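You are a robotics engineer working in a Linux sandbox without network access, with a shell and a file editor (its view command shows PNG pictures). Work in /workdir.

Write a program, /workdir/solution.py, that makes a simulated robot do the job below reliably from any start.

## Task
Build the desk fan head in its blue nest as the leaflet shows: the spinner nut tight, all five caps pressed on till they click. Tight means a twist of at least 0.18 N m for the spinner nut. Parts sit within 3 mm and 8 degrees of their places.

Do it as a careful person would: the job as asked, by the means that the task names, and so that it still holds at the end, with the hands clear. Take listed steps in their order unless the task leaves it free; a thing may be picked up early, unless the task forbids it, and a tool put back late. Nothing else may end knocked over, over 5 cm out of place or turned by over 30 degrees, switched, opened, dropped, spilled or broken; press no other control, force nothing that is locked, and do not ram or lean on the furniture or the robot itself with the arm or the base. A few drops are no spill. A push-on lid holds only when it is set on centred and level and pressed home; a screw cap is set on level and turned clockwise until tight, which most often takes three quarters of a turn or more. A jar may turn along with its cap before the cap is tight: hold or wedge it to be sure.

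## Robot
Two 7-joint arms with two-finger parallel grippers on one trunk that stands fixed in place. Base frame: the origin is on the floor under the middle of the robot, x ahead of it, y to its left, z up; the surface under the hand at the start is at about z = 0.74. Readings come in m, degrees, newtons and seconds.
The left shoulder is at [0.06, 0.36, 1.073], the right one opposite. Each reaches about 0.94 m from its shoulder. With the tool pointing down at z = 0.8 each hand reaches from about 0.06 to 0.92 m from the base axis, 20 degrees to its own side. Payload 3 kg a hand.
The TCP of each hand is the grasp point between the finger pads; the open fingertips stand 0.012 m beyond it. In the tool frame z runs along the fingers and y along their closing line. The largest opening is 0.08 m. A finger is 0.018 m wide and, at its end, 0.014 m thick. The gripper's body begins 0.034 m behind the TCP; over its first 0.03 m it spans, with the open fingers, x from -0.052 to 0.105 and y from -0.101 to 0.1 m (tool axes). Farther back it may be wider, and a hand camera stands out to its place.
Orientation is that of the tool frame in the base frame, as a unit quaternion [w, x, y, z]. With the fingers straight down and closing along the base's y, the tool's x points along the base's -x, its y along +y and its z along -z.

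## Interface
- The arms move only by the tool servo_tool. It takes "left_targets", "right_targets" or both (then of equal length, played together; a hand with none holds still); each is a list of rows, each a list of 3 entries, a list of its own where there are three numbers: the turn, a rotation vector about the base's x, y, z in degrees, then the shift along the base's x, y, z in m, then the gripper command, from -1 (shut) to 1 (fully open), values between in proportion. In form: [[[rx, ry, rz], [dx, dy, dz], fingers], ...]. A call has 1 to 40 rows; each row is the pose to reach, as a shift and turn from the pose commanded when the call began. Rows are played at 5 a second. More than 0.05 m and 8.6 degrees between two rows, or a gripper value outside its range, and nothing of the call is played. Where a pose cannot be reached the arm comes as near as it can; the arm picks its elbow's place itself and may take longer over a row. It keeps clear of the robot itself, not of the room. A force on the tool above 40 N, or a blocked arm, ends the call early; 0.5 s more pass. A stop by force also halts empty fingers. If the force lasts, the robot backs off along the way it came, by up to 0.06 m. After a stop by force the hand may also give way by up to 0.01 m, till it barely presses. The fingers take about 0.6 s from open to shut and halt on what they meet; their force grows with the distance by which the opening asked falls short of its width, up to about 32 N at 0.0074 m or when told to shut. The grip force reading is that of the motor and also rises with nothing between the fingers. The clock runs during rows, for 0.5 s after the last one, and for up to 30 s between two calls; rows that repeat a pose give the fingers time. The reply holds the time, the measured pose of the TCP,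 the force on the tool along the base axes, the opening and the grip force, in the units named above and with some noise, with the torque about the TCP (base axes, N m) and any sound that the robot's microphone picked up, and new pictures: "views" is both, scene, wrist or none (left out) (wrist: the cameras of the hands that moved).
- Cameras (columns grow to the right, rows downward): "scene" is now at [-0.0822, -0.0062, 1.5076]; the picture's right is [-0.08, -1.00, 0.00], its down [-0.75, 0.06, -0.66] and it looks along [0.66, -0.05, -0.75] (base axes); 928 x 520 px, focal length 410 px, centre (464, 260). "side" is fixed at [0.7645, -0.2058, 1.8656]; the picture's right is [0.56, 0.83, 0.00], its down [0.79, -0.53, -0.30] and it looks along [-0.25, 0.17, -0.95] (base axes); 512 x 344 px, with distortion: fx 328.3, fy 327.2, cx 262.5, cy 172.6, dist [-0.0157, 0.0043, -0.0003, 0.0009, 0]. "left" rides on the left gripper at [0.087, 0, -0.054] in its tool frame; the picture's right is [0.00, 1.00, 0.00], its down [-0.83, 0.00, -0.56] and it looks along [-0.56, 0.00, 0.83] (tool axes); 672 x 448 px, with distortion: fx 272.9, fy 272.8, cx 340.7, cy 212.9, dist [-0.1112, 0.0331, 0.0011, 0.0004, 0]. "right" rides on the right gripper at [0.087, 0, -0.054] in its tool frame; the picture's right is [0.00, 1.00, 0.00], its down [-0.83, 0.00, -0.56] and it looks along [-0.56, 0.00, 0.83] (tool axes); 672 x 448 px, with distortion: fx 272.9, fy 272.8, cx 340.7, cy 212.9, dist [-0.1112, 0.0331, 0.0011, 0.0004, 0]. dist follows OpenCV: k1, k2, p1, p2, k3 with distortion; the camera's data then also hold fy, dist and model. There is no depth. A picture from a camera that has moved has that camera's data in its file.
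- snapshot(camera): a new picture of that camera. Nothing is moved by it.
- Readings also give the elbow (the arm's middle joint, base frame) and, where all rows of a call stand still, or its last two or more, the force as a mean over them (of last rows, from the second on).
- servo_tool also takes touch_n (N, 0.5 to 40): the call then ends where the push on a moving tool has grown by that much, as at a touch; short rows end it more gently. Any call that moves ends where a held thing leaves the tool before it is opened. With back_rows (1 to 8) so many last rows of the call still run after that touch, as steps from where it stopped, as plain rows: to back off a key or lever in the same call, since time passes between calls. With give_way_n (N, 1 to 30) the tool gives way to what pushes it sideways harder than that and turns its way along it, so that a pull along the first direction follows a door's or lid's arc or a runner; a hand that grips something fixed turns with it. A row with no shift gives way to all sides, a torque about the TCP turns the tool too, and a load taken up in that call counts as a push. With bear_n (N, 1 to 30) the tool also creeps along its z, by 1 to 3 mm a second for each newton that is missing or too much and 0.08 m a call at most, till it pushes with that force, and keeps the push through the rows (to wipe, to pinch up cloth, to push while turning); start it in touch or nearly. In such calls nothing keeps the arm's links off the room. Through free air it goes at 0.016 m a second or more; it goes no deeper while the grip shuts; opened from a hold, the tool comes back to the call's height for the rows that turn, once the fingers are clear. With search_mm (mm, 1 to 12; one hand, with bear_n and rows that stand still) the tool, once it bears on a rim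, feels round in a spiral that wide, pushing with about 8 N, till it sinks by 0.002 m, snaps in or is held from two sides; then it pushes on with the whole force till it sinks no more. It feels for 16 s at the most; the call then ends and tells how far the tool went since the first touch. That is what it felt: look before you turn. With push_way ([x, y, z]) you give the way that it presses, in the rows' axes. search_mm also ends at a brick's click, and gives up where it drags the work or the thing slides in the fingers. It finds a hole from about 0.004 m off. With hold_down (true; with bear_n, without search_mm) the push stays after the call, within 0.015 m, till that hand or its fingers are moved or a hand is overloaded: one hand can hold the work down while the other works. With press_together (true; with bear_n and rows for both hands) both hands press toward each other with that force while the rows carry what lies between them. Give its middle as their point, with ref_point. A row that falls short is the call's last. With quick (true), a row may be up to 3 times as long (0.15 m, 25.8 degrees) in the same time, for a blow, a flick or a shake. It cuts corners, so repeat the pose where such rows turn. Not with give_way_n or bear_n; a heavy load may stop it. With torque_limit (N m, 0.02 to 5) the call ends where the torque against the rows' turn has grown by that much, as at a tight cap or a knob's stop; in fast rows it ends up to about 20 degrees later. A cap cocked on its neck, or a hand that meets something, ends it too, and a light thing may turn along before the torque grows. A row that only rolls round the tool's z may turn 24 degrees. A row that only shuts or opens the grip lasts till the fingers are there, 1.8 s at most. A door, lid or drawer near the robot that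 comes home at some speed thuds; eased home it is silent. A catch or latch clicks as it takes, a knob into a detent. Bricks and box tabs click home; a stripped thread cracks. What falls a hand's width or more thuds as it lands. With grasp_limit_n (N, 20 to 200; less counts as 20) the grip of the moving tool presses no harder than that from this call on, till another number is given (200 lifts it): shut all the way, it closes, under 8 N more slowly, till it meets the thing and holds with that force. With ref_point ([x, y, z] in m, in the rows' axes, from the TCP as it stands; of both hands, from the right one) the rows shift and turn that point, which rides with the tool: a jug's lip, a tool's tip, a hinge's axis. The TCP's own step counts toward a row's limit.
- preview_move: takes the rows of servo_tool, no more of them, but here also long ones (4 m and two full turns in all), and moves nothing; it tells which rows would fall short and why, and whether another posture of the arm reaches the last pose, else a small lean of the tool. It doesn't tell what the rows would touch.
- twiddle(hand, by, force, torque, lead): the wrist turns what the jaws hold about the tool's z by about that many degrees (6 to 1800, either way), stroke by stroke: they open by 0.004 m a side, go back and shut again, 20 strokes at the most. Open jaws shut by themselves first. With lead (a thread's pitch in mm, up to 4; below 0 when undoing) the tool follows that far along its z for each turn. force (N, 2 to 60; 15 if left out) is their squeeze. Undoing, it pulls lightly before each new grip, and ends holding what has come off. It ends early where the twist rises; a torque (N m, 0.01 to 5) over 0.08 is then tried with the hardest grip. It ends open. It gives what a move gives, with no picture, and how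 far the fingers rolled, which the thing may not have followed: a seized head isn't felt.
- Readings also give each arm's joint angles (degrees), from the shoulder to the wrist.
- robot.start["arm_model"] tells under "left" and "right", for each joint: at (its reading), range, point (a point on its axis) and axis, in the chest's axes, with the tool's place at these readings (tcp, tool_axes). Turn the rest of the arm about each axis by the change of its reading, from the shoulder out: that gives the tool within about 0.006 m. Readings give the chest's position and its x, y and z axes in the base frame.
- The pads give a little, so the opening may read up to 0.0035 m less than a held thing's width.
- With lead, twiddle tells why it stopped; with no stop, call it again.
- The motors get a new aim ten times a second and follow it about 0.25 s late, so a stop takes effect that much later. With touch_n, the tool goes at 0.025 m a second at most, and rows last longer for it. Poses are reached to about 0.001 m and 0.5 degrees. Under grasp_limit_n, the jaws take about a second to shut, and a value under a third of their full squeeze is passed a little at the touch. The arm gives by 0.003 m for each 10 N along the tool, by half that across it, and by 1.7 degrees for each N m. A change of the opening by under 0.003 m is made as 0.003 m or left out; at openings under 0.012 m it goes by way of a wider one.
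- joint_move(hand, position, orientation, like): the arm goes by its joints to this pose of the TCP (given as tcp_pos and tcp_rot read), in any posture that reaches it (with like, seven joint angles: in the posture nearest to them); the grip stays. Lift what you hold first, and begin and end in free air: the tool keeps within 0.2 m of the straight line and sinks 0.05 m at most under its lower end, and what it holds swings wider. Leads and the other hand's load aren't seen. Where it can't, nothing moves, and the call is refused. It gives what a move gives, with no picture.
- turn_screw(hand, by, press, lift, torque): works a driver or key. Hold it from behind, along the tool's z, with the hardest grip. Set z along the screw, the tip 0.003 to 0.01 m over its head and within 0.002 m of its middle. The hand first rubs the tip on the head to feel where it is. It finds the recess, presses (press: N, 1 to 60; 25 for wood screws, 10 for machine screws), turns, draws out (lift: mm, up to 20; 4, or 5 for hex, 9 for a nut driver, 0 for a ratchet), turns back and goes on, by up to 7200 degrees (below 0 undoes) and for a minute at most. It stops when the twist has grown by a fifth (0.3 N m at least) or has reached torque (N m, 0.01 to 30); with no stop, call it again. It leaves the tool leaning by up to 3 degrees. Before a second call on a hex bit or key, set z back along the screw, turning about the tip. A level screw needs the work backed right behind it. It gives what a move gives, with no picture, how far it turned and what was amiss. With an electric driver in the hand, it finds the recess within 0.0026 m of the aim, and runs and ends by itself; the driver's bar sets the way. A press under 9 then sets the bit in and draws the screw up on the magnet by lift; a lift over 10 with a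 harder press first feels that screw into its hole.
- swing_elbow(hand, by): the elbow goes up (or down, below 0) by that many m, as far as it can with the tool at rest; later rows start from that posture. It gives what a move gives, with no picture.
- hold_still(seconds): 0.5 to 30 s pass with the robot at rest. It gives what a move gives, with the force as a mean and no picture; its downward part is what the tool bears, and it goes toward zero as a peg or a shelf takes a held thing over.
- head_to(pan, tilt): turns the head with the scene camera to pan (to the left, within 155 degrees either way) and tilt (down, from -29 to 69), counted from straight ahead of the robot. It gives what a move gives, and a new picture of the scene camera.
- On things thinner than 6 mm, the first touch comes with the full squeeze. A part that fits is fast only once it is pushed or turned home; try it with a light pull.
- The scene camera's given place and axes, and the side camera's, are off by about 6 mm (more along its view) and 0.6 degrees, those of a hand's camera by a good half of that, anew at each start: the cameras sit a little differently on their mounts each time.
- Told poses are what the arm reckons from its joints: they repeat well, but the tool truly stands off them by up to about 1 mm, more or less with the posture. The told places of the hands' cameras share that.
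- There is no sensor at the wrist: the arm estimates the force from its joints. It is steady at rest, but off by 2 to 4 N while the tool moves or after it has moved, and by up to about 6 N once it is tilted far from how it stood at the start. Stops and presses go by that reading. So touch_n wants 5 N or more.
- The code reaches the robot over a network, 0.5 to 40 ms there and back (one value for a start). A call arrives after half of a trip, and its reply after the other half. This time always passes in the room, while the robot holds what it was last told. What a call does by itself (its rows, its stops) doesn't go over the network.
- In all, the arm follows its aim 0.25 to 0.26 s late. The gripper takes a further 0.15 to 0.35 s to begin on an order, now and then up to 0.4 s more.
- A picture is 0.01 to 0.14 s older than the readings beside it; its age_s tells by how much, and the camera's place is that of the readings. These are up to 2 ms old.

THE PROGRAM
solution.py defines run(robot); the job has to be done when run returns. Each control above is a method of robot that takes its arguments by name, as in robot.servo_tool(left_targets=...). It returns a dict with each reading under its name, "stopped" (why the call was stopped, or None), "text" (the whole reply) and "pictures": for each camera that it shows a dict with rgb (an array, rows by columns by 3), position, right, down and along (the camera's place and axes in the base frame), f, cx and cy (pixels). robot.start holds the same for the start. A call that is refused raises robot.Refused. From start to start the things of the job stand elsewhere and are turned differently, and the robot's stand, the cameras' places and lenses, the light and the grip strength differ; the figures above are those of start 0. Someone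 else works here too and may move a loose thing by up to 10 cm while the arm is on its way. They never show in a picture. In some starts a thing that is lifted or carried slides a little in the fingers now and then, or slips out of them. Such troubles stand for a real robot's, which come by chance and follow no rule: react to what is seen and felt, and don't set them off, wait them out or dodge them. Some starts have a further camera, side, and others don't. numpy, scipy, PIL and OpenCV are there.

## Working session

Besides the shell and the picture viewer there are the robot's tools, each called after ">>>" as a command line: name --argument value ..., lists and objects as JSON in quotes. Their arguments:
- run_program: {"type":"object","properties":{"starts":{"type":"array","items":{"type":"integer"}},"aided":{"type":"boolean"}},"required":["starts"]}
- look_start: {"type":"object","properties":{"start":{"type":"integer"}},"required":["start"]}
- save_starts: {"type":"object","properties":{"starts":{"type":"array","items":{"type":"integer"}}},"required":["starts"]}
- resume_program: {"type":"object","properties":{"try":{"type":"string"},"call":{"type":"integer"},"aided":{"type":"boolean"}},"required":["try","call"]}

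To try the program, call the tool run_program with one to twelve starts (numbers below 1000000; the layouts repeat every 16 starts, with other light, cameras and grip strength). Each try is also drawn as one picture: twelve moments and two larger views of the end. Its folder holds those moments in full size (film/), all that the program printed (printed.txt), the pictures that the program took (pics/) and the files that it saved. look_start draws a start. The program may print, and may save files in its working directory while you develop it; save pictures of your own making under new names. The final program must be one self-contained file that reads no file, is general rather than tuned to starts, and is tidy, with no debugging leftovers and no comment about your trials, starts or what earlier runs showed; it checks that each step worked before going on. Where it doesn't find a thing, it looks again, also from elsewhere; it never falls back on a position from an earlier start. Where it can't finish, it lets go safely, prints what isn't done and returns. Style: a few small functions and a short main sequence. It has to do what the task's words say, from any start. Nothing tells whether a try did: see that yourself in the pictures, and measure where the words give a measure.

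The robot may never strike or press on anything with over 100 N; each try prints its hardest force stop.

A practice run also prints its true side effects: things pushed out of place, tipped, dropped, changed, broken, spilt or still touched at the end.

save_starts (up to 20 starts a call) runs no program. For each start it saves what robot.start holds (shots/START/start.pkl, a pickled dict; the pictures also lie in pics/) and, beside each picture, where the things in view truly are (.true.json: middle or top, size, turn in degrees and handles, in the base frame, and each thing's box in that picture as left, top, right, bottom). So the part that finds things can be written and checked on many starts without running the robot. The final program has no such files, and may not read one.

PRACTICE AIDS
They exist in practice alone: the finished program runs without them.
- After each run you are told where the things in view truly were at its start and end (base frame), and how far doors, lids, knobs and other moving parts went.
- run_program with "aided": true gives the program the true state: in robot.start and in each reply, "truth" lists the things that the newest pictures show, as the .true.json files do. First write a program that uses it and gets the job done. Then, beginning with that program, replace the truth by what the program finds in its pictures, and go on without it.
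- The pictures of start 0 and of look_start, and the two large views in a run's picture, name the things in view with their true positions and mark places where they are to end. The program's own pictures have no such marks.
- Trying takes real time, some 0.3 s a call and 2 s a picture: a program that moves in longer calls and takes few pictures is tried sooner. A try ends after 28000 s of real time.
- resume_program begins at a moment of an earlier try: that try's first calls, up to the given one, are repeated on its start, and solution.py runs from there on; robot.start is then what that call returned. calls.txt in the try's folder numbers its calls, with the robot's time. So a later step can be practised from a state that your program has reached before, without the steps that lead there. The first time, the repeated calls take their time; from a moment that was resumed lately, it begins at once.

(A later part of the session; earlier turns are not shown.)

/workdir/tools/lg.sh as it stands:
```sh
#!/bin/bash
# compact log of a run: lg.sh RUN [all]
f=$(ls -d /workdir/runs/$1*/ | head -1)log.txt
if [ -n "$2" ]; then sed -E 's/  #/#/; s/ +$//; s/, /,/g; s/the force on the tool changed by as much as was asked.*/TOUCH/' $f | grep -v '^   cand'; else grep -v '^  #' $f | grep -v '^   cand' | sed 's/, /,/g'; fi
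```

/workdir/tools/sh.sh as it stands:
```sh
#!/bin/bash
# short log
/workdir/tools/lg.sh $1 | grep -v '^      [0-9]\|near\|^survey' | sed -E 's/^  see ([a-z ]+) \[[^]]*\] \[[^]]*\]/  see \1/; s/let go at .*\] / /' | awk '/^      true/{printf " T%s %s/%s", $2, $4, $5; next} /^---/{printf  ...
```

```bash
cd /workdir && tools/sh.sh 060_start81 | cut -c1-220 | tail -120
```

```text
 see blade 0.74 0.68 3 [755.1,272.4,750.3] [-121.0,17.6,-44.1] T[0.3,-0.6,-0.9] 47/47 | shut 12.2 [10.0,13.0] | shut 11.8 [10.0,13.0]
 load blade [1.0,-0.7,4.8] [-5.9,-6.4,44.4] 0.63 w 11.8 tcp [3.6,0.2,10.6] [-178.7,9.0,-179.7] T[-0.1,-0.1,0.8] 9/9
 load blade [-1.4,0.0,0.3] [-0.0,-0.2,-0.0] 0.53 w 11.8 tcp [5.0,0.1,10.3] [-178.7,8.8,-179.7] T[1.4,-0.0,-0.2] 9/9
 load blade [0.4,-0.0,-0.1] [-0.2,0.5,0.0] 0.52 w 11.8 tcp [4.5,0.2,10.5] [-178.4,9.3,-179.7] T[-0.2,0.1,0.0] 0/1
 base rack [0.2,0.1,0.5] [0.0,-0.0,-0.0] 0.65 3 1.3 | sink -1.1 [-0.5,0.2]
 seated blade [0.9,0.5,0.4] [-0.2,2.2,-0.2] 0.7 T[-0.8,-0.2,1.2] 3/2
#878 |TAKE blade left 0.8 root rack lean -2.2
 see blade 0.75 0.78 3 [597.6,215.2,763.3] [-0.2,2.2,-0.7] T[0.1,-0.2,-0.0] 3/2 | shut 11.4 [9.2,13.7]
 load blade [0.2,0.0,-0.1] [0.0,0.4,-0.3] 0.66 w 11.4 tcp [9.0,-0.1,14.9] [179.8,0.3,179.8] T[-0.1,-0.5,-0.1] 2/3
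 load blade [0.1,-0.0,-0.2] [-0.2,-0.0,-0.1] 0.61 w 11.4 tcp [8.9,-0.1,15.0] [180.0,0.3,179.7] T[-0.3,-0.4,0.4] 1/0
 base rack [-0.0,0.2,-0.0] [0.0,-0.0,-0.0] 0.83 3 0.0 | sink -1.2 [0.3,0.3]
 seated blade [1.0,0.3,0.3] [-0.3,2.2,0.3] 0.77 T[-0.8,0.0,1.3] 2/2
#919 |TAKE blade right 2.7 root hub lean -2.2
 see blade 0.71 0.76 3 [597.6,165.5,763.3] [-0.1,2.6,0.0] T[0.0,-0.4,0.2] 2/3 | shut 11.4 [9.2,13.7]
 load blade [0.4,0.1,-0.3] [-0.1,-0.5,0.0] 0.63 w 11.4 tcp [8.4,-0.1,17.6] [-179.8,-0.4,179.8] T[-0.7,0.0,0.0] 2/2
 load blade [0.2,-0.1,-0.2] [-0.3,0.0,0.1] 0.52 w 11.4 tcp [8.3,0.1,17.7] [-179.5,-0.4,179.9] T[-1.3,-0.1,1.2] 0/0
 base hub [0.5,-0.9,-0.3] [-0.2,0.0,-0.0] 0.7 3 2.3 | sink 9.7 [-0.3,-0.2]
 searched -2.0 [-3.4,-3.8]
 seated blade [0.3,0.5,-0.3] [2.1,1.8,0.2] 0.69 T[-0.3,-0.2,1.4] 2/2
#961 |TAKE disc right 1.2 setting back lean -8.0
 see disc 0.82 0.87 3 [814.9,-602.9,739.7] [-0.0,0.0,-0.0] T[0.1,-0.1,-0.2] 0/0 | shut 47.5 [46.1,50.6]
 load disc [0.7,0.1,0.0] [-0.0,0.5,0.1] 0.85 w 47.5 tcp [-0.7,-0.1,16.0] [-179.9,-7.4,-179.9] T[-0.5,-0.2,0.7] 0/1
 load disc [-0.2,-0.0,0.1] [0.0,0.2,-0.0] 0.65 w 47.5 tcp [-0.6,-0.1,15.9] [-179.9,-7.2,-179.9] T[-0.4,-0.2,0.6] 0/0
 base back [0.1,0.2,-0.1] [0.4,-0.0,-0.0] 0.75 3 0.7 | sink 0.3 [0.1,0.1]
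 seated disc [-0.4,-0.3,0.5] [0.2,-0.4,-0.1] 0.55 T[0.6,0.4,0.6] 0/0
#998 |TAKE nut right 0.0 setting back lean -0.0
 see nut 0.75 0.85 3 [653.8,-659.7,739.6] [-0.0,-0.0,-0.0] T[0.2,-0.3,-0.1] 0/0 | shut 27.4 [26.3,30.8]
 load nut [0.8,0.0,0.2] [0.0,0.2,-0.0] 0.58 w 27.4 tcp [-1.0,-0.0,16.8] [180.0,0.3,-179.9] T[-0.4,-0.5,1.0] 0/0
 load nut [0.0,-0.1,-0.0] [0.0,-0.0,-0.0] 0.77 w 27.4 tcp [-1.0,0.0,16.8] [180.0,0.3,-179.9] T[-0.7,0.3,0.7] 0/0
 base back [0.0,0.1,-0.2] [0.0,-0.0,-0.0] 0.74 3 0.0 | sink -0.7 [-0.1,0.1]
 tight 103.0
 seated nut [0.3,-0.1,-0.8] [-0.1,-0.1,0.3] 0.77 T[-0.1,0.3,0.4] 0/0
#1042 |TAKE ring left 0.8 setting back lean 8.0
 see ring 0.01 0.01 3 [862.8,106.1,740.2] [-3.8,-0.0,-0.0] T[-6.4,-98.8,-0.3] 0/0
FAILED the ring is not where it was
#1079 |TAKE ring left 1.4 setting back lean 0.0
 see ring 0.84 0.81 3 [850.2,8.0,740.4] [-4.0,-0.0,-0.0] T[-0.2,-0.1,-0.5] 0/0 | shut 4.2 [1.5,6.0]
 load ring [0.1,-0.3,-1.0] [0.6,-0.2,-0.2] 0.85 w 4.2 tcp [71.0,-42.0,31.5] [-120.6,-0.1,179.9] T[-0.4,-0.4,-0.1] 0/0
 load ring [0.1,-0.2,-0.6] [0.1,-0.4,-0.3] 0.87 w 4.2 tcp [71.0,-42.1,31.4] [-120.7,-0.1,179.4] T[0.2,-0.3,-0.5] 0/0
 base back [0.1,0.3,-0.2] [0.3,0.0,-0.0] 0.63 3 0.7 | sink -1.3 [-0.4,0.3]
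 seated ring [-0.5,-0.7,0.8] [-0.4,0.4,-0.2] 0.77 T[0.7,0.8,-0.4] 0/0
#1115 |TAKE guard right 2.2 setting back lean -24.0
 see guard 0.73 0.78 3 [909.3,-371.1,739.9] [-3.8,-0.0,-0.0] T[-0.3,0.0,0.4] 0/0 | shut 35.0 [33.5,38.0]
FAILED the guard has slipped out of the fingers
#1161 |TAKE guard right 2.3 setting back lean -24.0
 see guard 0.72 0.78 3 [908.9,-372.1,740.0] [-3.8,-0.0,-0.0] T[-1.0,-0.0,0.3] 0/0 | shut 35.0 [33.5,38.0]
FAILED the guard has slipped out of the fingers
#1203 |TAKE guard right 2.4 setting back lean 24.0
 see guard 0.56 0.55 3 [908.2,-371.8,739.9] [-5.1,-0.0,-0.0] T[-0.2,-0.3,0.4] 0/0 | shut 35.0 [33.5,38.0]
 load guard [-0.3,-0.0,0.3] [-0.1,-0.4,-0.0] 0.57 w 35.0 tcp [0.2,-0.0,37.7] [-179.9,23.7,-180.0] T[-0.1,-0.1,-0.0] 0/0
 load guard [-0.1,0.0,0.2] [0.0,0.1,-0.1] 0.57 w 35.0 tcp [0.3,-0.1,37.5] [180.0,23.8,180.0] T[-0.3,0.2,0.1] 0/0
 base back [0.1,-0.2,-0.2] [-0.1,0.0,-0.0] 0.59 3 0.1 | sink 1.2 [0.3,0.1]
 seated guard [0.1,-0.2,0.4] [0.2,0.2,-0.1] 0.58 T[-0.1,-0.4,0.9] 0/0
#1240 |TAKE stud cap right 0.6 setting guard lean 0.0
 see stud cap 0.88 0.91 3 [581.3,-362.9,739.5] [0.0,0.0,0.0] T[-0.3,-0.0,0.5] 0/0 | shut 13.3 [11.5,16.0]
FAILED the stud cap has slipped out of the fingers
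#1286 |TAKE stud cap right 0.6 setting guard lean -0.0
 see stud cap 0.89 0.9 3 [625.8,-362.4,739.7] [0.0,0.0,0.0] T[0.2,0.4,0.3] 0/0 | shut 12.9 [11.5,16.0]
 load stud cap [1.0,0.0,0.2] [0.0,-0.7,0.0] 0.64 w 12.9 tcp [-1.3,-0.0,14.4] [-179.9,-0.5,-179.9] T[-0.9,-0.4,0.8] 0/0
 load stud cap [-0.4,-0.1,0.1] [-0.0,-0.0,-0.0] 0.65 w 12.9 tcp [-1.0,0.0,14.3] [-179.9,-0.5,-179.9] T[-1.0,-0.2,0.9] 1/0
 base guard [0.2,-0.4,0.3] [0.2,0.0,-0.0] 0.69 3 0.4 | sink -0.3 [-0.1,-0.2]
 seated stud cap [0.3,0.1,0.8] [-0.0,0.2,0.4] 0.77 T[-1.5,-0.2,1.7] 0/0 | click True 134.2
 seated stud cap [-0.5,0.4,0.2] [-0.0,0.1,0.1] 0.74 T[-0.6,0.8,0.3] 0/0
#1338 |TAKE stud cap right 0.6 setting guard lean 8.0
 see stud cap 0.84 0.87 3 [587.6,-177.6,739.6] [0.0,-0.0,0.0] T[-0.6,-0.4,0.4] 0/0 | shut 12.9 [11.5,16.0]
 load stud cap [0.8,-0.0,0.2] [-0.0,-0.0,-0.0] 0.83 w 12.9 tcp [-0.7,0.0,15.4] [-179.8,7.8,-179.8] T[-1.2,-0.1,1.0] 0/0
 load stud cap [-0.4,-0.0,-0.1] [0.0,0.1,-0.0] 0.53 w 12.9 tcp [-0.3,0.0,15.5] [-179.8,7.9,-179.8] T[-1.1,0.3,0.8] 0/0
 base guard [-0.2,-0.0,0.5] [-0.1,-0.0,-0.0] 0.67 3 0.3 | sink -1.1 [-0.2,-0.1]
 seated stud cap [-0.0,0.1,1.1] [-0.0,-0.1,-0.3] 0.87 T[-1.1,-0.2,0.8] 0/0 | click True 132.5
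 seated stud cap [-0.7,-0.2,0.6] [-0.0,-0.2,-0.2] 0.89 T[-0.4,0.1,-0.7] 0/0
#1392 |TAKE stud cap right 0.6 setting guard lean 8.0
 see stud cap 0.86 0.91 3 [672.0,-351.1,739.6] [0.0,-0.0,0.0] T[-1.0,0.1,0.4] 0/0 | shut 13.3 [11.5,16.0]
 load stud cap [0.9,0.0,0.1] [-0.0,-0.4,0.0] 0.82 w 13.3 tcp [-1.1,-0.0,15.8] [-179.9,7.5,179.9] T[-2.0,-0.6,1.1] 0/0
 load stud cap [0.4,0.0,-0.2] [-0.0,-0.3,0.0] 0.86 w 13.3 tcp [-1.4,-0.0,16.0] [-179.9,7.2,179.9] T[-2.4,-0.0,1.4] 1/0
 base guard [-0.3,-0.4,-0.2] [-0.3,-0.0,-0.0] 0.66 3 0.5 | sink 4.6 [0.3,0.3]
 searched -1.4 [1.3,-1.4]
 seated stud cap [0.9,-0.1,0.4] [-0.0,0.4,0.1] 0.84 T[-1.5,-0.7,1.7] 0/0 | click True 133.2
 seated stud cap [0.5,-0.3,-0.1] [0.1,0.6,0.9] 0.85 T[-1.1,-0.3,0.2] 0/1
#1444 |TAKE stud cap left 4.2 any None lean 30.0
 see stud cap 0.93 0.96 3 [641.2,-150.0,739.8] [0.0,-0.0,0.0] T[-1.2,-0.0,0.2] 0/0 | shut 12.9 [11.5,16.0]
 load stud cap [-0.3,0.0,0.6] [0.0,2.5,-0.0] 0.89 w 12.9 tcp [-0.2,-0.0,16.9] [180.0,32.4,179.9] T[-0.7,0.2,0.3] 0/3 |PUT lean 30.0
FAILED the stud cap has slipped out of the fingers
 spot stud cap [804.7,-112.9,747.2] 0.41
 tracked stud cap [] 0 0
FAILED no stud cap can be taken
 spot stud cap [804.7,-112.9,747.2] 0.82
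 spot stud cap [810.7,-103.9,747.2] 0.19
 spot stud cap [804.0,-111.1,812.6] 0.15
 tracked stud cap [] 0 0
 tracked stud cap [] 0 0
 spot stud cap [806.0,-112.1,747.2] 0.23
 tracked stud cap [809.0,-106.4,746.1] [-141.2,82.2,-11.8] 0.42 3 T[0.0,-0.9,-0.2] 90/82
#1526 |TAKE back right 0.1 any None lean 0.0
 see back 0.54 0.55 3 [754.8,-169.8,738.9] [1.3,-0.0,-0.0] | shut 35.0 [33.5,38.0]
 load back [0.3,-0.7,0.0] [-0.9,-0.2,-0.2] 0.22 w 35.0 tcp [0.1,0.3,140.1] [135.6,0.1,180.0] |PUT lean 0.1 | short 1.1
 lies [747.2,-545.1,730.8] [0.8,-0.0,0.0] 1.0 1.0
#1586 |TAKE stud cap right 1.0 any None lean 6.0
 see stud cap 0.74 0.75 3 [799.7,-106.0,745.4] [-0.1,88.2,45.2] T[-1.4,-0.4,-0.4] 90/89 | shut 13.7 [5.6,24.0] |PUT lean 6.0 | short 0.5 T[-1.3,-0.7,0.2] 90/90
 lies [799.2,-395.8,745.9] [-83.6,85.5,96.4] 0.07 -0.01
#1617 |TAKE back right 0.0 setting nest lean -0.0
 see back 0.31 0.33 3 [752.0,-548.5,735.5] [4.1,-0.0,0.0]
FAILED the back is not where it was
FAILED the back is not to be seen
FAILED the back is not to be seen
FAILED the back is not to be seen
FAILED the back is not to be seen
#1742 |TAKE back right 0.2 setting nest lean 0.0
 see back 0.28 0.29 3 [753.7,-543.7,731.8] [32.1,-0.0,0.0]
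FAILED the back is not where it was
#1777 |TAKE back right 0.0 setting nest lean -0.0
 see back 0.32 0.35 3 [753.2,-547.1,728.4] [3.5,-0.0,-0.0]
FAILED the back is not where it was
#1812 |TAKE back right 0.0 setting nest lean -0.0
 see back 0.28 0.32 3 [752.1,-543.8,735.1] [35.7,0.0,0.0]
FAILED the back is not where it was
FAILED the back is not to be seen
FAILED the back is not to be seen
FAILED the back is not to be seen
FAILED the back is not to be seen
cpu 371 calls 1914 t 3412
```

```bash
cd /workdir && cat src/74_grips.py src/76_plan.py
```

```text
# ---------------------------------------------------------------- grips

# Boxes round the hand, as limits in x, y and z of the tool frame; those of a finger are counted from its pad's face.
FINGER_BOXES = np.array([[(-9.2, 9.2), (0, 14.5), (-7, 12.4)], [(-10, 10), (7, 21), (-14, -4.5)], [(-12, 12), (10, 28), (-36, -12)]]) * MM
BODY_BOXES = np.array([[(-25, 25), (-102, 102), (-110, -34)], [(-32, 32), (-88, 88), (-155, -60)], [(-52, 0), (-17, 17), (-79, -43)],
                       [(77, 108), (-15, 15), (-82, -47)], [(30, 80), (-8, 8), (-100, -66)], [(-44, 44), (-44, 44), (-290, -109)]]) * MM

# How often a part repeats round its axis, its width in the fingers, the height of the TCP on it, the height of its seat
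# over the bench and how far above that it is let go (all in mm), and the steepest lean of the tool that sets it in well.
Part = namedtuple("Part", "symmetry width grasp seat drop lean")
PARTS = {
    "back": Part(1, 7.7, 100.0, 0.0, 0, 8),
    "spacer": Part(24, 24.0, 13.7, 58.4, 12, 24),
    "hub": Part(6, 52.6, 15.5, 67.3, 0, 24),
    "blade": Part(1, 11.7, 14.5, 79.3, 0, 0),
    "disc": Part(24, 48.6, 14.6, 92.8, 0, 24),
    "nut": Part(24, 28.8, 16.8, 102.5, 8, 0),
    "ring": Part(4, 4.0, 31.0, 74.3, 8, 32),
    "guard": Part(4, 36.0, 35.5, 104.0, 0, 32),
    "stud cap": Part(24, 14.0, 14.5, 108.2, 2, 24),
    "centre cap": Part(24, 34.0, 14.5, 135.7, 1.3, 16),
}

# tool is the tool's pose on the part as it lies, held its pose on the part once the fingers are shut (None if not known).
Grip = namedtuple("Grip", "tool held width opening cost upends", defaults=(0, False))


def fingertips(tool, opening):
    """The height of the fingers' lowest corner over the bench."""
    return tool[2, 3] - TABLE - np.abs(tool[2, :3]) @ [9.2 * MM, opening / 2 + 14.5 * MM, 12.4 * MM]


def skyline(points):
    """The highest of the points in each small cell of the bench."""
    points = points[np.argsort(-points[:, 2])]
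    return points[np.unique(np.floor(points[:, :2] / (2 * MM)) @ [1, 1e4], return_index=True)[1]]


def box_gap(tool, boxes, points):
    """The gap between the points and boxes in the tool frame, on their way straight down to the tool's pose."""
    axes = tool[:3, :3].T
    normals = np.r_[axes, np.cross(axes, (0, 0, 1))]
    normals = np.r_[normals, -normals]
    normals = unit(normals[(np.linalg.norm(normals, axis=1) > 0.05) & (normals[:, 2] < 0.02)])
    middles, halves = carry(tool, boxes.mean(2)), np.ptp(boxes, axis=2) / 2
    extents = halves @ np.abs(axes) + 15 * MM
    low, high = (middles - extents).min(0), (middles + extents).max(0)
    points = points[(points[:, 2] > low[2]) & (np.abs(points[:, :2] - (low + high)[:2] / 2) < (high - low)[:2] / 2).all(1)]
    faces = middles @ normals.T + halves @ np.abs(normals @ axes.T).T
    return ((normals @ points.T)[:, None] - faces.T[..., None]).max(0).min(initial=15 * MM), low[2] + 15 * MM - TABLE


def room(tool, width, opening, points):
    """The gap between the hand and the points or the bench; gaps to the hand's body count for less than those to the fingers."""
    finger = FINGER_BOXES + [(0, 0), (width / 2, opening / 2), (0, 0)]
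    gap, height = box_gap(tool, np.r_[finger, -finger * [[-1], [1], [-1]]], points)
    return min(gap, 0.5 * min(box_gap(tool, BODY_BOXES, points))) if height > -2 * MM else -1.0


def wrist_room(chain, joints, points):
    """For each posture, the gap between the points and the links behind the hand."""
    _, places, axes = chain.forward(joints)
    forearm = unit(places[:, 3] - places[:, 5])
    balls = np.stack([places[:, 5] + side * axes[:, 5] + back * forearm for side in (0, 0.08) for back in (0, 0.1, 0.2)], 1)
    points = points[points[:, 2] > TABLE + 50 * MM][::4]
    offsets = balls[:, :, None] - points
    offsets[..., 2] = np.maximum(offsets[..., 2], 0)
    return np.linalg.norm(offsets, axis=3).min((1, 2), initial=1) - 58 * MM


def spins(kind):
    return [turn("z", yaw) for yaw in np.arange(0, 360, 360 / PARTS[kind].symmetry)]


def handle(thing):
    """The measures by which a thing is held; a partly built fan is held by the highest of its parts that is fast."""
    kinds, whole = {member.kind for member in thing.members}, PARTS[thing.kind]
    if "nut" in kinds:
        top = PARTS["guard" if "stud cap" in kinds else "nut"]
        return whole._replace(width=top.width, grasp=top.seat + top.grasp)
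    return whole._replace(grasp=115.5 if "disc" in kinds else 107.5 if "blade" in kinds else whole.grasp)


def part_grips(thing, leans, offsets=((0, 0),)):
    """Grips across a round part, or across the ring's wall between two lugs; offsets shift the hand along and up (mm)."""
    part = handle(thing)
    places = [turn("z", yaw) for yaw in range(0, 360 // part.symmetry, 15)]
    if thing.kind == "ring":
        places = [turn("z", yaw) @ shift(x=82.6 * MM) @ turn("z", side) for yaw in range(-30, 31, 12) for side in (-90, 90)]
    grips = []
    for place, lean, (x, z), gap in itertools.product(places, leans, offsets, (5, 2.5)[:1 + (len(places) == 1)]):
        tool = downward(lean=lean)
        tool = place @ shift(x * MM, 0, (part.grasp + z - 12.4 + np.abs(tool[2, :3]) @ [9.2, 0, 12.4]) * MM) @ tool
        grips.append(Grip(tool, tool, part.width * MM, (part.width + 2 * gap) * MM, 0.7 * abs(lean / 12) ** 1.5 + 0.4 * (5 - gap + abs(x) + z)))
    return grips


def setting_grips(thing):
    steepest = PARTS[thing.kind].lean
    return part_grips(thing, range(-steepest, steepest + 1, 8)) if tilt(thing.frame) < 25 else []


def root_grips(blade):
    """Grips on the outer half of an upright blade's root, which leave room for its neighbours in the hub."""
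    places = [(shift(9 * MM, 0, height * MM) @ downward(yaw), yaw / 180 + (height - 14.5) / 4) for height in (14.5, 17.5, 20.5) for yaw in (0, 180)]
    return [Grip(tool, tool, 11.7 * MM, 20 * MM, cost) for tool, cost in places if tilt(blade.frame) < 20]


def upending_grips(blade, points):
    """Grips that turn a lying blade upright as they shut on its root."""
    upright = shift(*blade.frame[:2, 3], TABLE + 10.2 * MM) @ turn("z", heading(blade.frame)) @ shift(y=2 * MM)
    crowded = cKDTree(points).query(carry(upright, CLOUDS["blade"]))[0].min() < 2 * MM
    if crowded or blade.face_up() < np.cos(np.radians(13)) or blade.frame[2, 3] > TABLE + 14 * MM:
        return []
    root = inverse(blade.frame) @ upright @ shift(7.5 * MM, MM, 4 * MM) @ turn("z", 1.5)
    return [Grip(root @ downward(yaw), shift(5 * MM, 0, 12 * MM) @ downward(yaw), 11.7 * MM, 32 * MM, yaw / 90, upends=True) for yaw in (0, 180)]


def holds_firmly(tool, width):
    """Whether a pinch takes a blade by its root without grazing the peg, from end to end, or squarely across its vane."""
    if width < 28 * MM:
        root, peg = carry(inverse(tool), [BLADE_ROOT, BLADE_PEG])[:, 2]
        return tool[0, 3] < 10 * MM and root < 12.5 * MM and not (abs(tool[2, 1]) > 0.85 and 10.5 * MM < peg < 18.5 * MM)
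    along, across = np.abs(tool[:2, 1])
    return along > 0.85 and across < 0.33 and width > 55 * MM or along < 0.25 and tool[0, 3] > 30 * MM


def pinching_grips(blade, firm=True):
    """Grips that pinch a blade however it lies; to turn one over, the fingers should point from its root toward its tip."""
    cloud, grips, overturned = blade.cloud(), [], blade.face_up() < -0.3
    leans = (-48, -42, *range(-36, 37, 12), 42, 48)
    for x, depth, yaw, lean in itertools.product((0, 4, 14, 24, 38), (5, 9, 13, 17), range(0, 360, 15), leans):
        tool = shift(*carry(blade.frame, np.array([x, 0, 4 + x / 10]) * MM)) @ downward(heading(blade.frame) + yaw, lean) @ shift(z=-depth * MM)
        tool[2, 3] += max(1.2 * MM - fingertips(tool, 0), 0)
        local = carry(inverse(tool), cloud)
        strip = local[(np.abs(local[:, 0]) < 11 * MM) & (local[:, 2] < 14 * MM) & (local[:, 2] > -10 * MM)]
        pad = strip[(np.abs(strip[:, 0]) < 8 * MM) & (strip[:, 2] < 11.5 * MM) & (strip[:, 2] > -4 * MM)]
        if len(pad) < 30:
            continue
        low, high = pad[pad[:, 1] < pad[:, 1].min() + MM].mean(0), pad[pad[:, 1] > pad[:, 1].max() - MM].mean(0)
        width, extent = np.ptp(pad[:, 1]), np.ptp(strip[:, 1])
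        skew, at_root, opening = np.hypot(*(high - low)[::2]) / width, x < 10 and yaw % 180 == 0, extent + 7 * MM
        tool = inverse(blade.frame) @ tool @ shift(y=strip[:, 1].min() + extent / 2)
        square = at_root or skew < 0.35 and extent < width + 3 * MM
        if square and holds_firmly(tool, width) == firm and room(blade.frame @ tool, opening, opening, cloud) > 0:
            doubt = (not at_root) * (1 + 3 * skew + (extent - width) / (3 * MM)) + (depth - 5) / 5 + (width / (40 * MM)) ** 2
            cost = 15 * (0.75 - tool[0, 2]) + 4 * doubt if overturned else (lean / 24) ** 2 + doubt
            grips.append(Grip(tool, None, width, opening, cost))
    return grips


def steady_grips(blade):
    """Those pinches that do not make the blade move as the fingers shut."""
    return [grip for grip in pinching_grips(blade) if grip.width > 28 * MM]


def righting_grips(thing):
    """Grips on a round part that has fallen over: best across it, with the fingers pointing from its top toward its foot."""
    grips, axis = [], thing.frame[:3, 2]
    facing, middle = np.degrees(np.arctan2(axis[1], axis[0])), carry(thing.frame, MIDDLES[thing.kind])
    for yaw, lean, depth, gap in itertools.product(range(0, 360, 15), range(-48, 49, 6), (3, 7), (5, 2.5)):
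        tool = shift(*middle) @ downward(facing + yaw, lean) @ shift(z=-depth * MM)
        tool = inverse(thing.frame) @ shift(z=max(1.2 * MM - fingertips(tool, 0), 0)) @ tool
        if not 0.15 < abs(tool[2, 1]) < 0.97:
            width = PARTS[thing.kind].width * MM if abs(tool[2, 1]) < 0.5 else np.ptp(thing.points[:, 2])
            grips.append(Grip(tool, None, width, width + 2 * gap * MM, 8 * (tool[2, 2] + 1) + 0.4 * (5 - gap) + 0.2 * (depth - 3)))
    return grips


def any_grips(thing):
    """Grips that will do for moving a thing aside."""
    if thing.kind == "blade":
        return pinching_grips(thing)
    if thing.kind == "back":
        return setting_grips(thing)
    if tilt(thing.frame) >= 25 and thing.kind in SMALL_PARTS:
        return righting_grips(thing)
    offsets = [(0, 0), (-5, 0), (5, 0), (0, 3)] + [(-7, 3), (7, 3), (-6, 5), (0, 5), (6, 5)] * int(thing.on_fan())
    return part_grips(thing, range(-42, 43, 6), offsets[:1] if thing.kind == "ring" else offsets)


# ---------------------------------------------------------------- planning

# Where a part is to go: the thing that takes it, its seats in that thing's frame, and how far above a seat it is let go.
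Goal = namedtuple("Goal", "base seats drop")
Way = namedtuple("Way", "cost arm thing frame grip joints")
AWKWARD = 6


def aloft(tool, height=TRAVEL):
    return shift(z=max(height - tool[2, 3], 0)) @ tool


def hover_height(kind, seat):
    """How far above its seat a part is clear of all that stands round it."""
    top = TABLE + (145 if kind in ("ring", "guard") else 128 if seat[2, 3] > TABLE + 40 * MM else 58) * MM
    return max(top - seat[2, 3] - CLOUDS[kind][:, 2].min(), 20 * MM)


def rate(arm, tools, grips, points):
    """What it costs to bring the open hand straight down to each pose, and the joints that do it."""
    tools, points = np.reshape(tools, (-1, 4, 4)), skyline(points)
    joints, reached = arm.chain.solve(tools)
    gaps = np.array([room(tool, grip.width, grip.opening, points) if ok else -1 for tool, grip, ok in zip(tools, grips, reached)])
    costs, chosen = np.full(len(tools), np.inf), np.flatnonzero(gaps > 0.8 * MM)
    for some in np.array_split(chosen, len(chosen) // 200 + 1) if len(chosen) else ():
        posture, reached = arm.chain.solve([aloft(tool) for tool in tools[some]], joints[some])
        gap = np.minimum(gaps[some], 0.3 * wrist_room(arm.chain, joints[some], points))
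        costs[some] = np.where(reached & (gap > 0.8 * MM), 3 * ramp(gap, 6 * MM, 0) ** 2, np.inf)
        costs[some] += arm.chain.strain(joints[some]) + 0.3 * arm.chain.strain(posture) + [5 * arm.refusals(aloft(tool)) for tool in tools[some]]
    return costs, joints


def rate_seats(arm, goal, grips, points):
    """The costs and joints for setting a part in each of the goal's seats (columns) with each grip (rows)."""
    seats = [goal.base.frame @ seat @ shift(z=goal.drop) for seat in goal.seats]
    costs, joints = rate(arm, [seat @ grip.held for grip in grips for seat in seats],
                         [grip._replace(opening=grip.width + 5 * MM) for grip in grips for _ in seats], points)
    return costs.reshape(len(grips), -1), joints.reshape(len(grips), -1, 7)


def best_way(bench, thing, grips, goal=None, like=None):
    """The cheapest way to take a thing so that it can go into the goal, or None; like is a way to stay close to."""
    if not grips or goal and not goal.seats:
        return None
    points, ways = bench.cloud(without=thing), []
    turns = spins(thing.kind) if grips[0].held is not None else [np.eye(4)]
    frames, rows = zip(*[(thing.frame @ spin, row) for row in range(len(grips)) for spin in turns])
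    tools = [frame @ grips[row].tool for frame, row in zip(frames, rows)]
    for arm in [like.arm] if like else bench.arms:
        costs, joints = rate(arm, tools, [grips[row] for row in rows], points)
        costs += np.array([grips[row].cost + 20 * tool[2, 1] ** 2 for row, tool in zip(rows, tools)]) + bench.whims(len(rows))
        if like:
            costs += np.array([apart(tool, like.frame @ like.grip.tool) for tool in tools]) @ [100, 0.2]
        usable = sorted({row for row, cost in zip(rows, costs) if np.isfinite(cost)})
        if goal and usable:
            setting = np.full(len(grips), np.inf)
            setting[usable] = rate_seats(arm, goal, [grips[row] for row in usable], points)[0].min(1)
            costs += setting[list(rows)]
        best = costs.argmin()
        ways += [Way(costs[best], arm, thing, frames[best], grips[rows[best]], joints[best])] * int(np.isfinite(costs[best]))
    return min(ways, key=lambda way: way.cost, default=None)


def fan_goal(bench, kind):
    """The free seats for this kind of part on the fan."""
    part = PARTS[kind]
    base = bench.built({"back": "nest", "blade": "hub", "stud cap": "guard", "centre cap": "guard"}.get(kind, "back"))[0]
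    places = [shift(z=(part.seat - (PARTS[base.kind].seat if base.kind in PARTS else 0)) * MM) @ turn("z", 30 * (kind == "hub"))]
    if kind in ("blade", "stud cap"):
        places = HUB_POCKETS if kind == "blade" else [shift(*stud * MM) @ places[0] for stud in STUDS]
    free = [place for place in places if all(apart(base.frame @ place, other.frame)[0] > 8 * MM for other in bench.built(kind))]
    return Goal(base, [place @ spin for place in free for spin in spins(kind)], part.drop * MM)


def rack_goal(bench, blade):
    """The rack's pockets into which a blade can be lowered."""
    rack = bench.built("rack")[0]
    tree = cKDTree(cloud_of(thing for thing in bench.loose if thing is not blade))
    free = [pocket for pocket in RACK_POCKETS if apart(rack.frame @ pocket, blade.frame)[0] > 8 * MM
            and tree.query(carry(rack.frame @ pocket @ np.array([shift(z=z * MM) for z in (0, 10, 20, 30)]), CLOUDS["blade"]))[0].min() > 4 * MM]
    return Goal(rack, free, 5.5 * MM)


def handy_pockets(bench, goal):
    """Those of the rack goal's pockets from which an arm can take a blade to the hub."""
    blades = [Thing("blade", goal.base.frame @ pocket) for pocket in goal.seats]
    return goal._replace(seats=[pocket for pocket, blade in zip(goal.seats, blades)
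                                if best_way(bench, blade, root_grips(blade), fan_goal(bench, "blade"))])


def neighbours(bench, thing):
    """The other loose things that lie round a thing, the nearest first."""
    tree = cKDTree(thing.cloud())
    gaps = {other: tree.query(other.cloud())[0].min() for other in bench.loose if other is not thing}
    return [other for other in sorted(gaps, key=gaps.get) if gaps[other] < 0.1]


def blockers(bench, thing):
    """As many of a thing's neighbours as have to go before it can be taken."""
    trial, near = copy.copy(bench), neighbours(bench, thing)
    for count in range(1, len(near) + 1):
        trial.loose = [other for other in bench.loose if other not in near[:count]]
        if best_way(trial, thing, any_grips(thing)):
            return near[:count]
    return []


def clearing_moves(bench, things):
    """Lists of moves that put one of these things aside, or else what is in their way. A move is a thing, a function that
    gives its grips, and a goal (None for a free spot)."""
    yield [(thing, any_grips, None) for thing in things]
    in_the_way = [others[-1] for thing in things if (others := blockers(bench, thing))]
    yield [(other, any_grips, None) for other in in_the_way]
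    yield [(next_to, any_grips, None) for other in in_the_way for next_to in neighbours(bench, other)[:2]]
    yield [(thing, lambda blade: pinching_grips(blade, firm=False), None) for thing in things if thing.kind == "blade"]


def building_moves(bench, kind):
    """Lists of moves toward having a part of this kind on the fan, the most direct first."""
    things, goal = [thing for thing in bench.loose if thing.kind == kind], fan_goal(bench, kind)
    things = [thing for thing in things if thing.on_fan()] or things
    if kind == "blade":
        yield [(blade, root_grips, goal) for blade in things]
        rack = handy_pockets(bench, rack_goal(bench, Thing(kind, pose())))
        yield [(blade, root_grips, rack) for blade in things]
        yield [(blade, steady_grips, None) for blade in things if bench.margin(blade.middle()) < 35 * MM]
        yield [(blade, lambda lying: upending_grips(lying, bench.cloud(without=lying)), rack) for blade in things]
    else:
        yield [(thing, setting_grips, goal) for thing in things]
    yield from clearing_moves(bench, things)


def choose(bench, lists, kind):
    """The cheapest move in the first list that has a possible one, as a way, the function that gave its grip, and a goal."""
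    for moves in lists:
        moves = [(way, grips, goal) for thing, grips, goal in moves if (way := best_way(bench, thing, grips(thing), goal))]
        if moves:
            return min(moves, key=lambda move: move[0].cost)
    raise Failed(f"no {kind} can be taken")


def stranded(bench):
    """The loose parts that will be hard to get at once the fan stands complete in its nest."""
    trial, nest = copy.copy(bench), bench.built("nest")[0].frame
    trial.fan, trial.loose, trial.setbacks = [Thing(kind, nest @ shift(z=PARTS[kind].seat * MM)) for kind in ("back", "ring", "guard")], [], 0
    near = [thing for thing in bench.loose
            if thing.kind != "back" and not thing.on_fan() and np.linalg.norm((thing.middle() - nest[:3, 3])[:2]) < 0.17]
    return [thing for thing in near if not (way := best_way(trial, thing, any_grips(thing))) or way.cost > AWKWARD]


def free_spots(bench, kind):
    """Places on the bench with room for a part, and how unhandy each is."""
    grid = np.array(list(itertools.product(*(np.arange(low + 50 * MM, high - 50 * MM, 15 * MM) for low, high in bench.area))))
    radii, points = np.linalg.norm((CLOUDS[kind] - CLOUDS[kind].mean(0))[:, :2], axis=1), bench.cloud()
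    radius, foot = radii.max(), radii[CLOUDS[kind][:, 2] < 45 * MM].max()
    gap = np.minimum(cKDTree(points[:, :2]).query(grid)[0], grid[:, 0] - bench.area[0][0])
    free = (gap > foot + 8 * MM) & (cKDTree(points[points[:, 2] > TABLE + 34 * MM, :2]).query(grid)[0] > radius + 8 * MM)
    reaches = np.array([np.linalg.norm(grid - arm.chain.shoulder[:2], axis=1) for arm in bench.arms])
    fan = bench.built("nest")[0].frame[:2, 3]
    builder = np.argmin([np.linalg.norm(fan - arm.chain.shoulder[:2]) for arm in bench.arms])
    costs = (80 * np.maximum(radius + 0.05 - gap, 0) + 4 * ramp(np.linalg.norm(grid - fan, axis=1) - radius, 0.24, 0.1)
             + 2 * ramp(bench.margin(grid), 0.14, 0.05) + bench.whims(len(grid))
             + 30 * np.maximum((reaches.min(0) if kind == "blade" else reaches[builder] - radius / 2) - 0.74, 0))
    return grid[free], costs[free]


def laid_down(arm, attitude, opening):
    """The tool's pose in this attitude with its load's middle at the origin, as low over the bench as load and hand allow."""
    cloud = carry(attitude, arm.load.cloud())
    tool = shift(*-cloud.mean(0)[:2], TABLE - cloud[:, 2].min() + 3 * MM * (arm.load.kind == "blade")) @ attitude
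    return shift(z=max(0.8 * MM - fingertips(tool, opening), 8 * MM - box_gap(tool, BODY_BOXES, np.zeros((0, 3)))[1], 0)) @ tool


def resting_attitudes(arm, opening):
    """Tool poses that lay the load down at the origin, with their costs: level if it can be, else so that it falls face up."""
    def fall(tool):
        return carry(tool, arm.load.cloud())[:, 2].min() - TABLE

    level, found = laid_down(arm, pose(rotation=arm.load.frame[:3, :3].T), opening), []
    if arm.load.kind != "blade" and fall(level) < 4 * MM:
        return [(0, level)]
    rolls, enough = (range(-36, 37, 6), 0.85) if arm.load.kind == "blade" else (range(-3, 4, 3), 1)
    for lean, roll in itertools.product(range(-48, 61, 6), rolls):
        tool = laid_down(arm, downward(0, lean, roll), opening)
        face_up = arm.load.at(tool @ arm.load.frame).face_up()
        found.append((25 * max(enough - face_up, 0) + (lean / 60) ** 2 + (roll / 40) ** 2 + (fall(tool) / (12 * MM)) ** 2, tool))
    return sorted(found, key=lambda entry: entry[0])[:16:4]


def resting_pose(bench, arm):
    """A tool pose, with its joints, in which the part in the hand just clears a free spot of the bench."""
    grip = Grip(None, None, arm.width, arm.width + 10 * MM)
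    spots, worth = free_spots(bench, arm.load.kind)
    worth += 30 * np.maximum(np.linalg.norm(spots - arm.chain.shoulder[:2], axis=1) - 0.76, 0) + np.linalg.norm(spots - arm.tool[:2, 3], axis=1)
    yaws = range(0, 1 if arm.load.kind == "back" else 360, 30)
    options = [(worth[spot] + cost, shift(*spots[spot]) @ turn("z", yaw) @ tool)
               for spot, (cost, tool), yaw in itertools.product(np.argsort(worth)[:40:4], resting_attitudes(arm, grip.opening), yaws)]
    if options:
        extra, tools = zip(*options)
        costs, joints = rate(arm, tools, [grip] * len(tools), bench.cloud())
        best = (costs + extra).argmin()
        if np.isfinite(costs[best]):
            return tools[best], joints[best]
    raise Failed(f"there is no free spot for the {arm.load.kind}")
```

```bash
cd /workdir && cat tools/seg.sh; tools/seg.sh 060_start81 1125 1140 400; echo; tools/seg.sh 060_start81 1171 1180 400; echo; tools/seg.sh 060_start81 1213 1222 400
```

```text
#!/bin/bash
# seg.sh RUN FROM TO : log between calls
/workdir/tools/lg.sh $1 all | grep -v '^survey\|near' | awk -v a=$2 -v b=$3 '/^#/{n=substr($1,2)+0} n>=a&&n<=b' | sed -E 's/; the commanded.*//; s/ ser / /; s/stopped in row/stop/' | cut -c1-${4:-150}
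#1125 r t2081 p[909.7,-371.7,822.1] F[-2.2,0.1,1.8] w46.4
#1126 r t2082 p[847.5,-407.1,832.1] F[-1.2,1.1,0.7] w46.4
#1128 r t2084 p[910.7,-371.0,822.1] F[-3.0,0.6,1.8] w46.4
  see guard [-1.0,0.4,0.8] [0.0,0.0,-0.0] 0.73 0.78 3 [909.3,-371.1,739.9] [-3.8,-0.0,-0.0]
      true [-0.3,0.0,0.4] tilt 0 0
#1130 r t2085 p[910.7,-371.2,822.2] F[-2.8,0.6,1.7] w46.4
#1131 r t2086 p[909.5,-371.1,823.0] F[-2.2,0.9,1.0] w46.4
#1132 r t2089 p[909.5,-370.7,777.7] F[-1.4,0.8,3.3] w46.4 {'touch_n': 7}
#1133 r t2092 p[909.5,-370.6,777.7] F[-1.0,0.7,3.3] w35.3 {'grasp_limit_n': 20}
#1134 r t2093 p[909.5,-370.5,777.7] F[-1.1,0.7,3.3] w35.0 {'grasp_limit_n': 200}
  shut 35.0 [33.5,38.0]
#1135 r t2094 p[909.4,-371.2,794.0] F[-1.7,0.8,0.4] w26.6
#1136 r t2095 p[909.8,-371.1,796.3] F[-1.8,0.2,0.4] w0.0  stop 1 (right hand): the held thing left the tool
FAILED the guard has slipped out of the fingers
#1137 r t2096 p[909.6,-370.9,795.7] F[-1.7,0.4,0.8] w9.9
#1138 r t2098 p[909.7,-371.0,811.6] F[-2.0,0.2,0.4] w9.9
#1139 r t2099 p[909.2,-371.2,989.7] F[-1.5,1.5,1.1] w9.9
#1140 joi r t2103 p[299.7,-599.7,1049.9] F[-1.0,0.0,2.7] w9.9

#1171 r t2158 p[909.8,-371.9,823.0] F[-1.6,0.1,1.6] w46.0
  see guard [-1.1,-0.0,0.8] [0.0,0.0,-0.0] 0.72 0.78 3 [908.9,-372.1,740.0] [-3.8,-0.0,-0.0]
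      true [-1.0,-0.0,0.3] tilt 0 0
#1173 r t2159 p[910.0,-371.9,823.2] F[-1.8,0.0,1.3] w46.0
#1174 r t2160 p[909.5,-371.9,823.6] F[-0.8,0.2,1.4] w46.0
#1175 r t2163 p[909.0,-371.7,778.7] F[-2.4,0.5,2.9] w46.0 {'touch_n': 7}
#1176 r t2166 p[909.0,-371.7,778.7] F[-2.3,0.7,3.0] w35.0 {'grasp_limit_n': 20}
#1177 r t2167 p[909.0,-371.7,778.7] F[-2.2,0.6,2.8] w35.0 {'grasp_limit_n': 200}
  shut 35.0 [33.5,38.0]
#1178 r t2168 p[908.5,-371.6,793.4] F[-2.4,0.1,0.3] w15.6  stop 2 (right hand): the held thing left the tool
FAILED the guard has slipped out of the fingers
#1179 r t2170 p[908.5,-371.6,793.4] F[-2.3,0.3,0.6] w25.8
#1180 r t2171 p[908.2,-371.5,808.6] F[-1.2,0.2,-0.6] w25.8

#1213 r t2232 p[909.1,-372.4,822.2] F[-0.8,1.1,1.0] w46.0
  see guard [-1.5,0.7,0.7] [0.1,-0.0,0.0] 0.56 0.55 3 [908.2,-371.8,739.9] [-5.1,-0.0,-0.0]
      true [-0.2,-0.3,0.4] tilt 0 0
#1215 r t2233 p[909.2,-372.2,822.2] F[-0.9,1.5,1.2] w46.0
#1216 r t2234 p[908.2,-372.0,822.7] F[-0.9,1.0,0.7] w46.0
#1217 r t2237 p[908.1,-371.8,778.2] F[-1.6,0.4,1.4] w46.0 {'touch_n': 7}
#1218 r t2240 p[907.9,-371.9,777.8] F[-1.5,0.3,1.4] w35.3 {'grasp_limit_n': 20}
#1219 r t2241 p[907.9,-371.9,777.8] F[-1.4,-0.1,1.3] w35.0 {'grasp_limit_n': 200}
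  shut 35.0 [33.5,38.0]
#1220 r t2242 p[908.4,-372.1,793.0] F[-1.5,-0.1,-0.9] w35.0
#1221 r t2244 p[907.9,-372.0,989.2] F[-1.3,1.3,1.1] w35.0
  load guard [-0.3,-0.0,0.3] [-0.1,-0.4,-0.0] 0.57 w 35.0 tcp [0.2,-0.0,37.7] [-179.9,23.7,-180.0]
      true [-0.1,-0.1,-0.0] tilt 0 0
```

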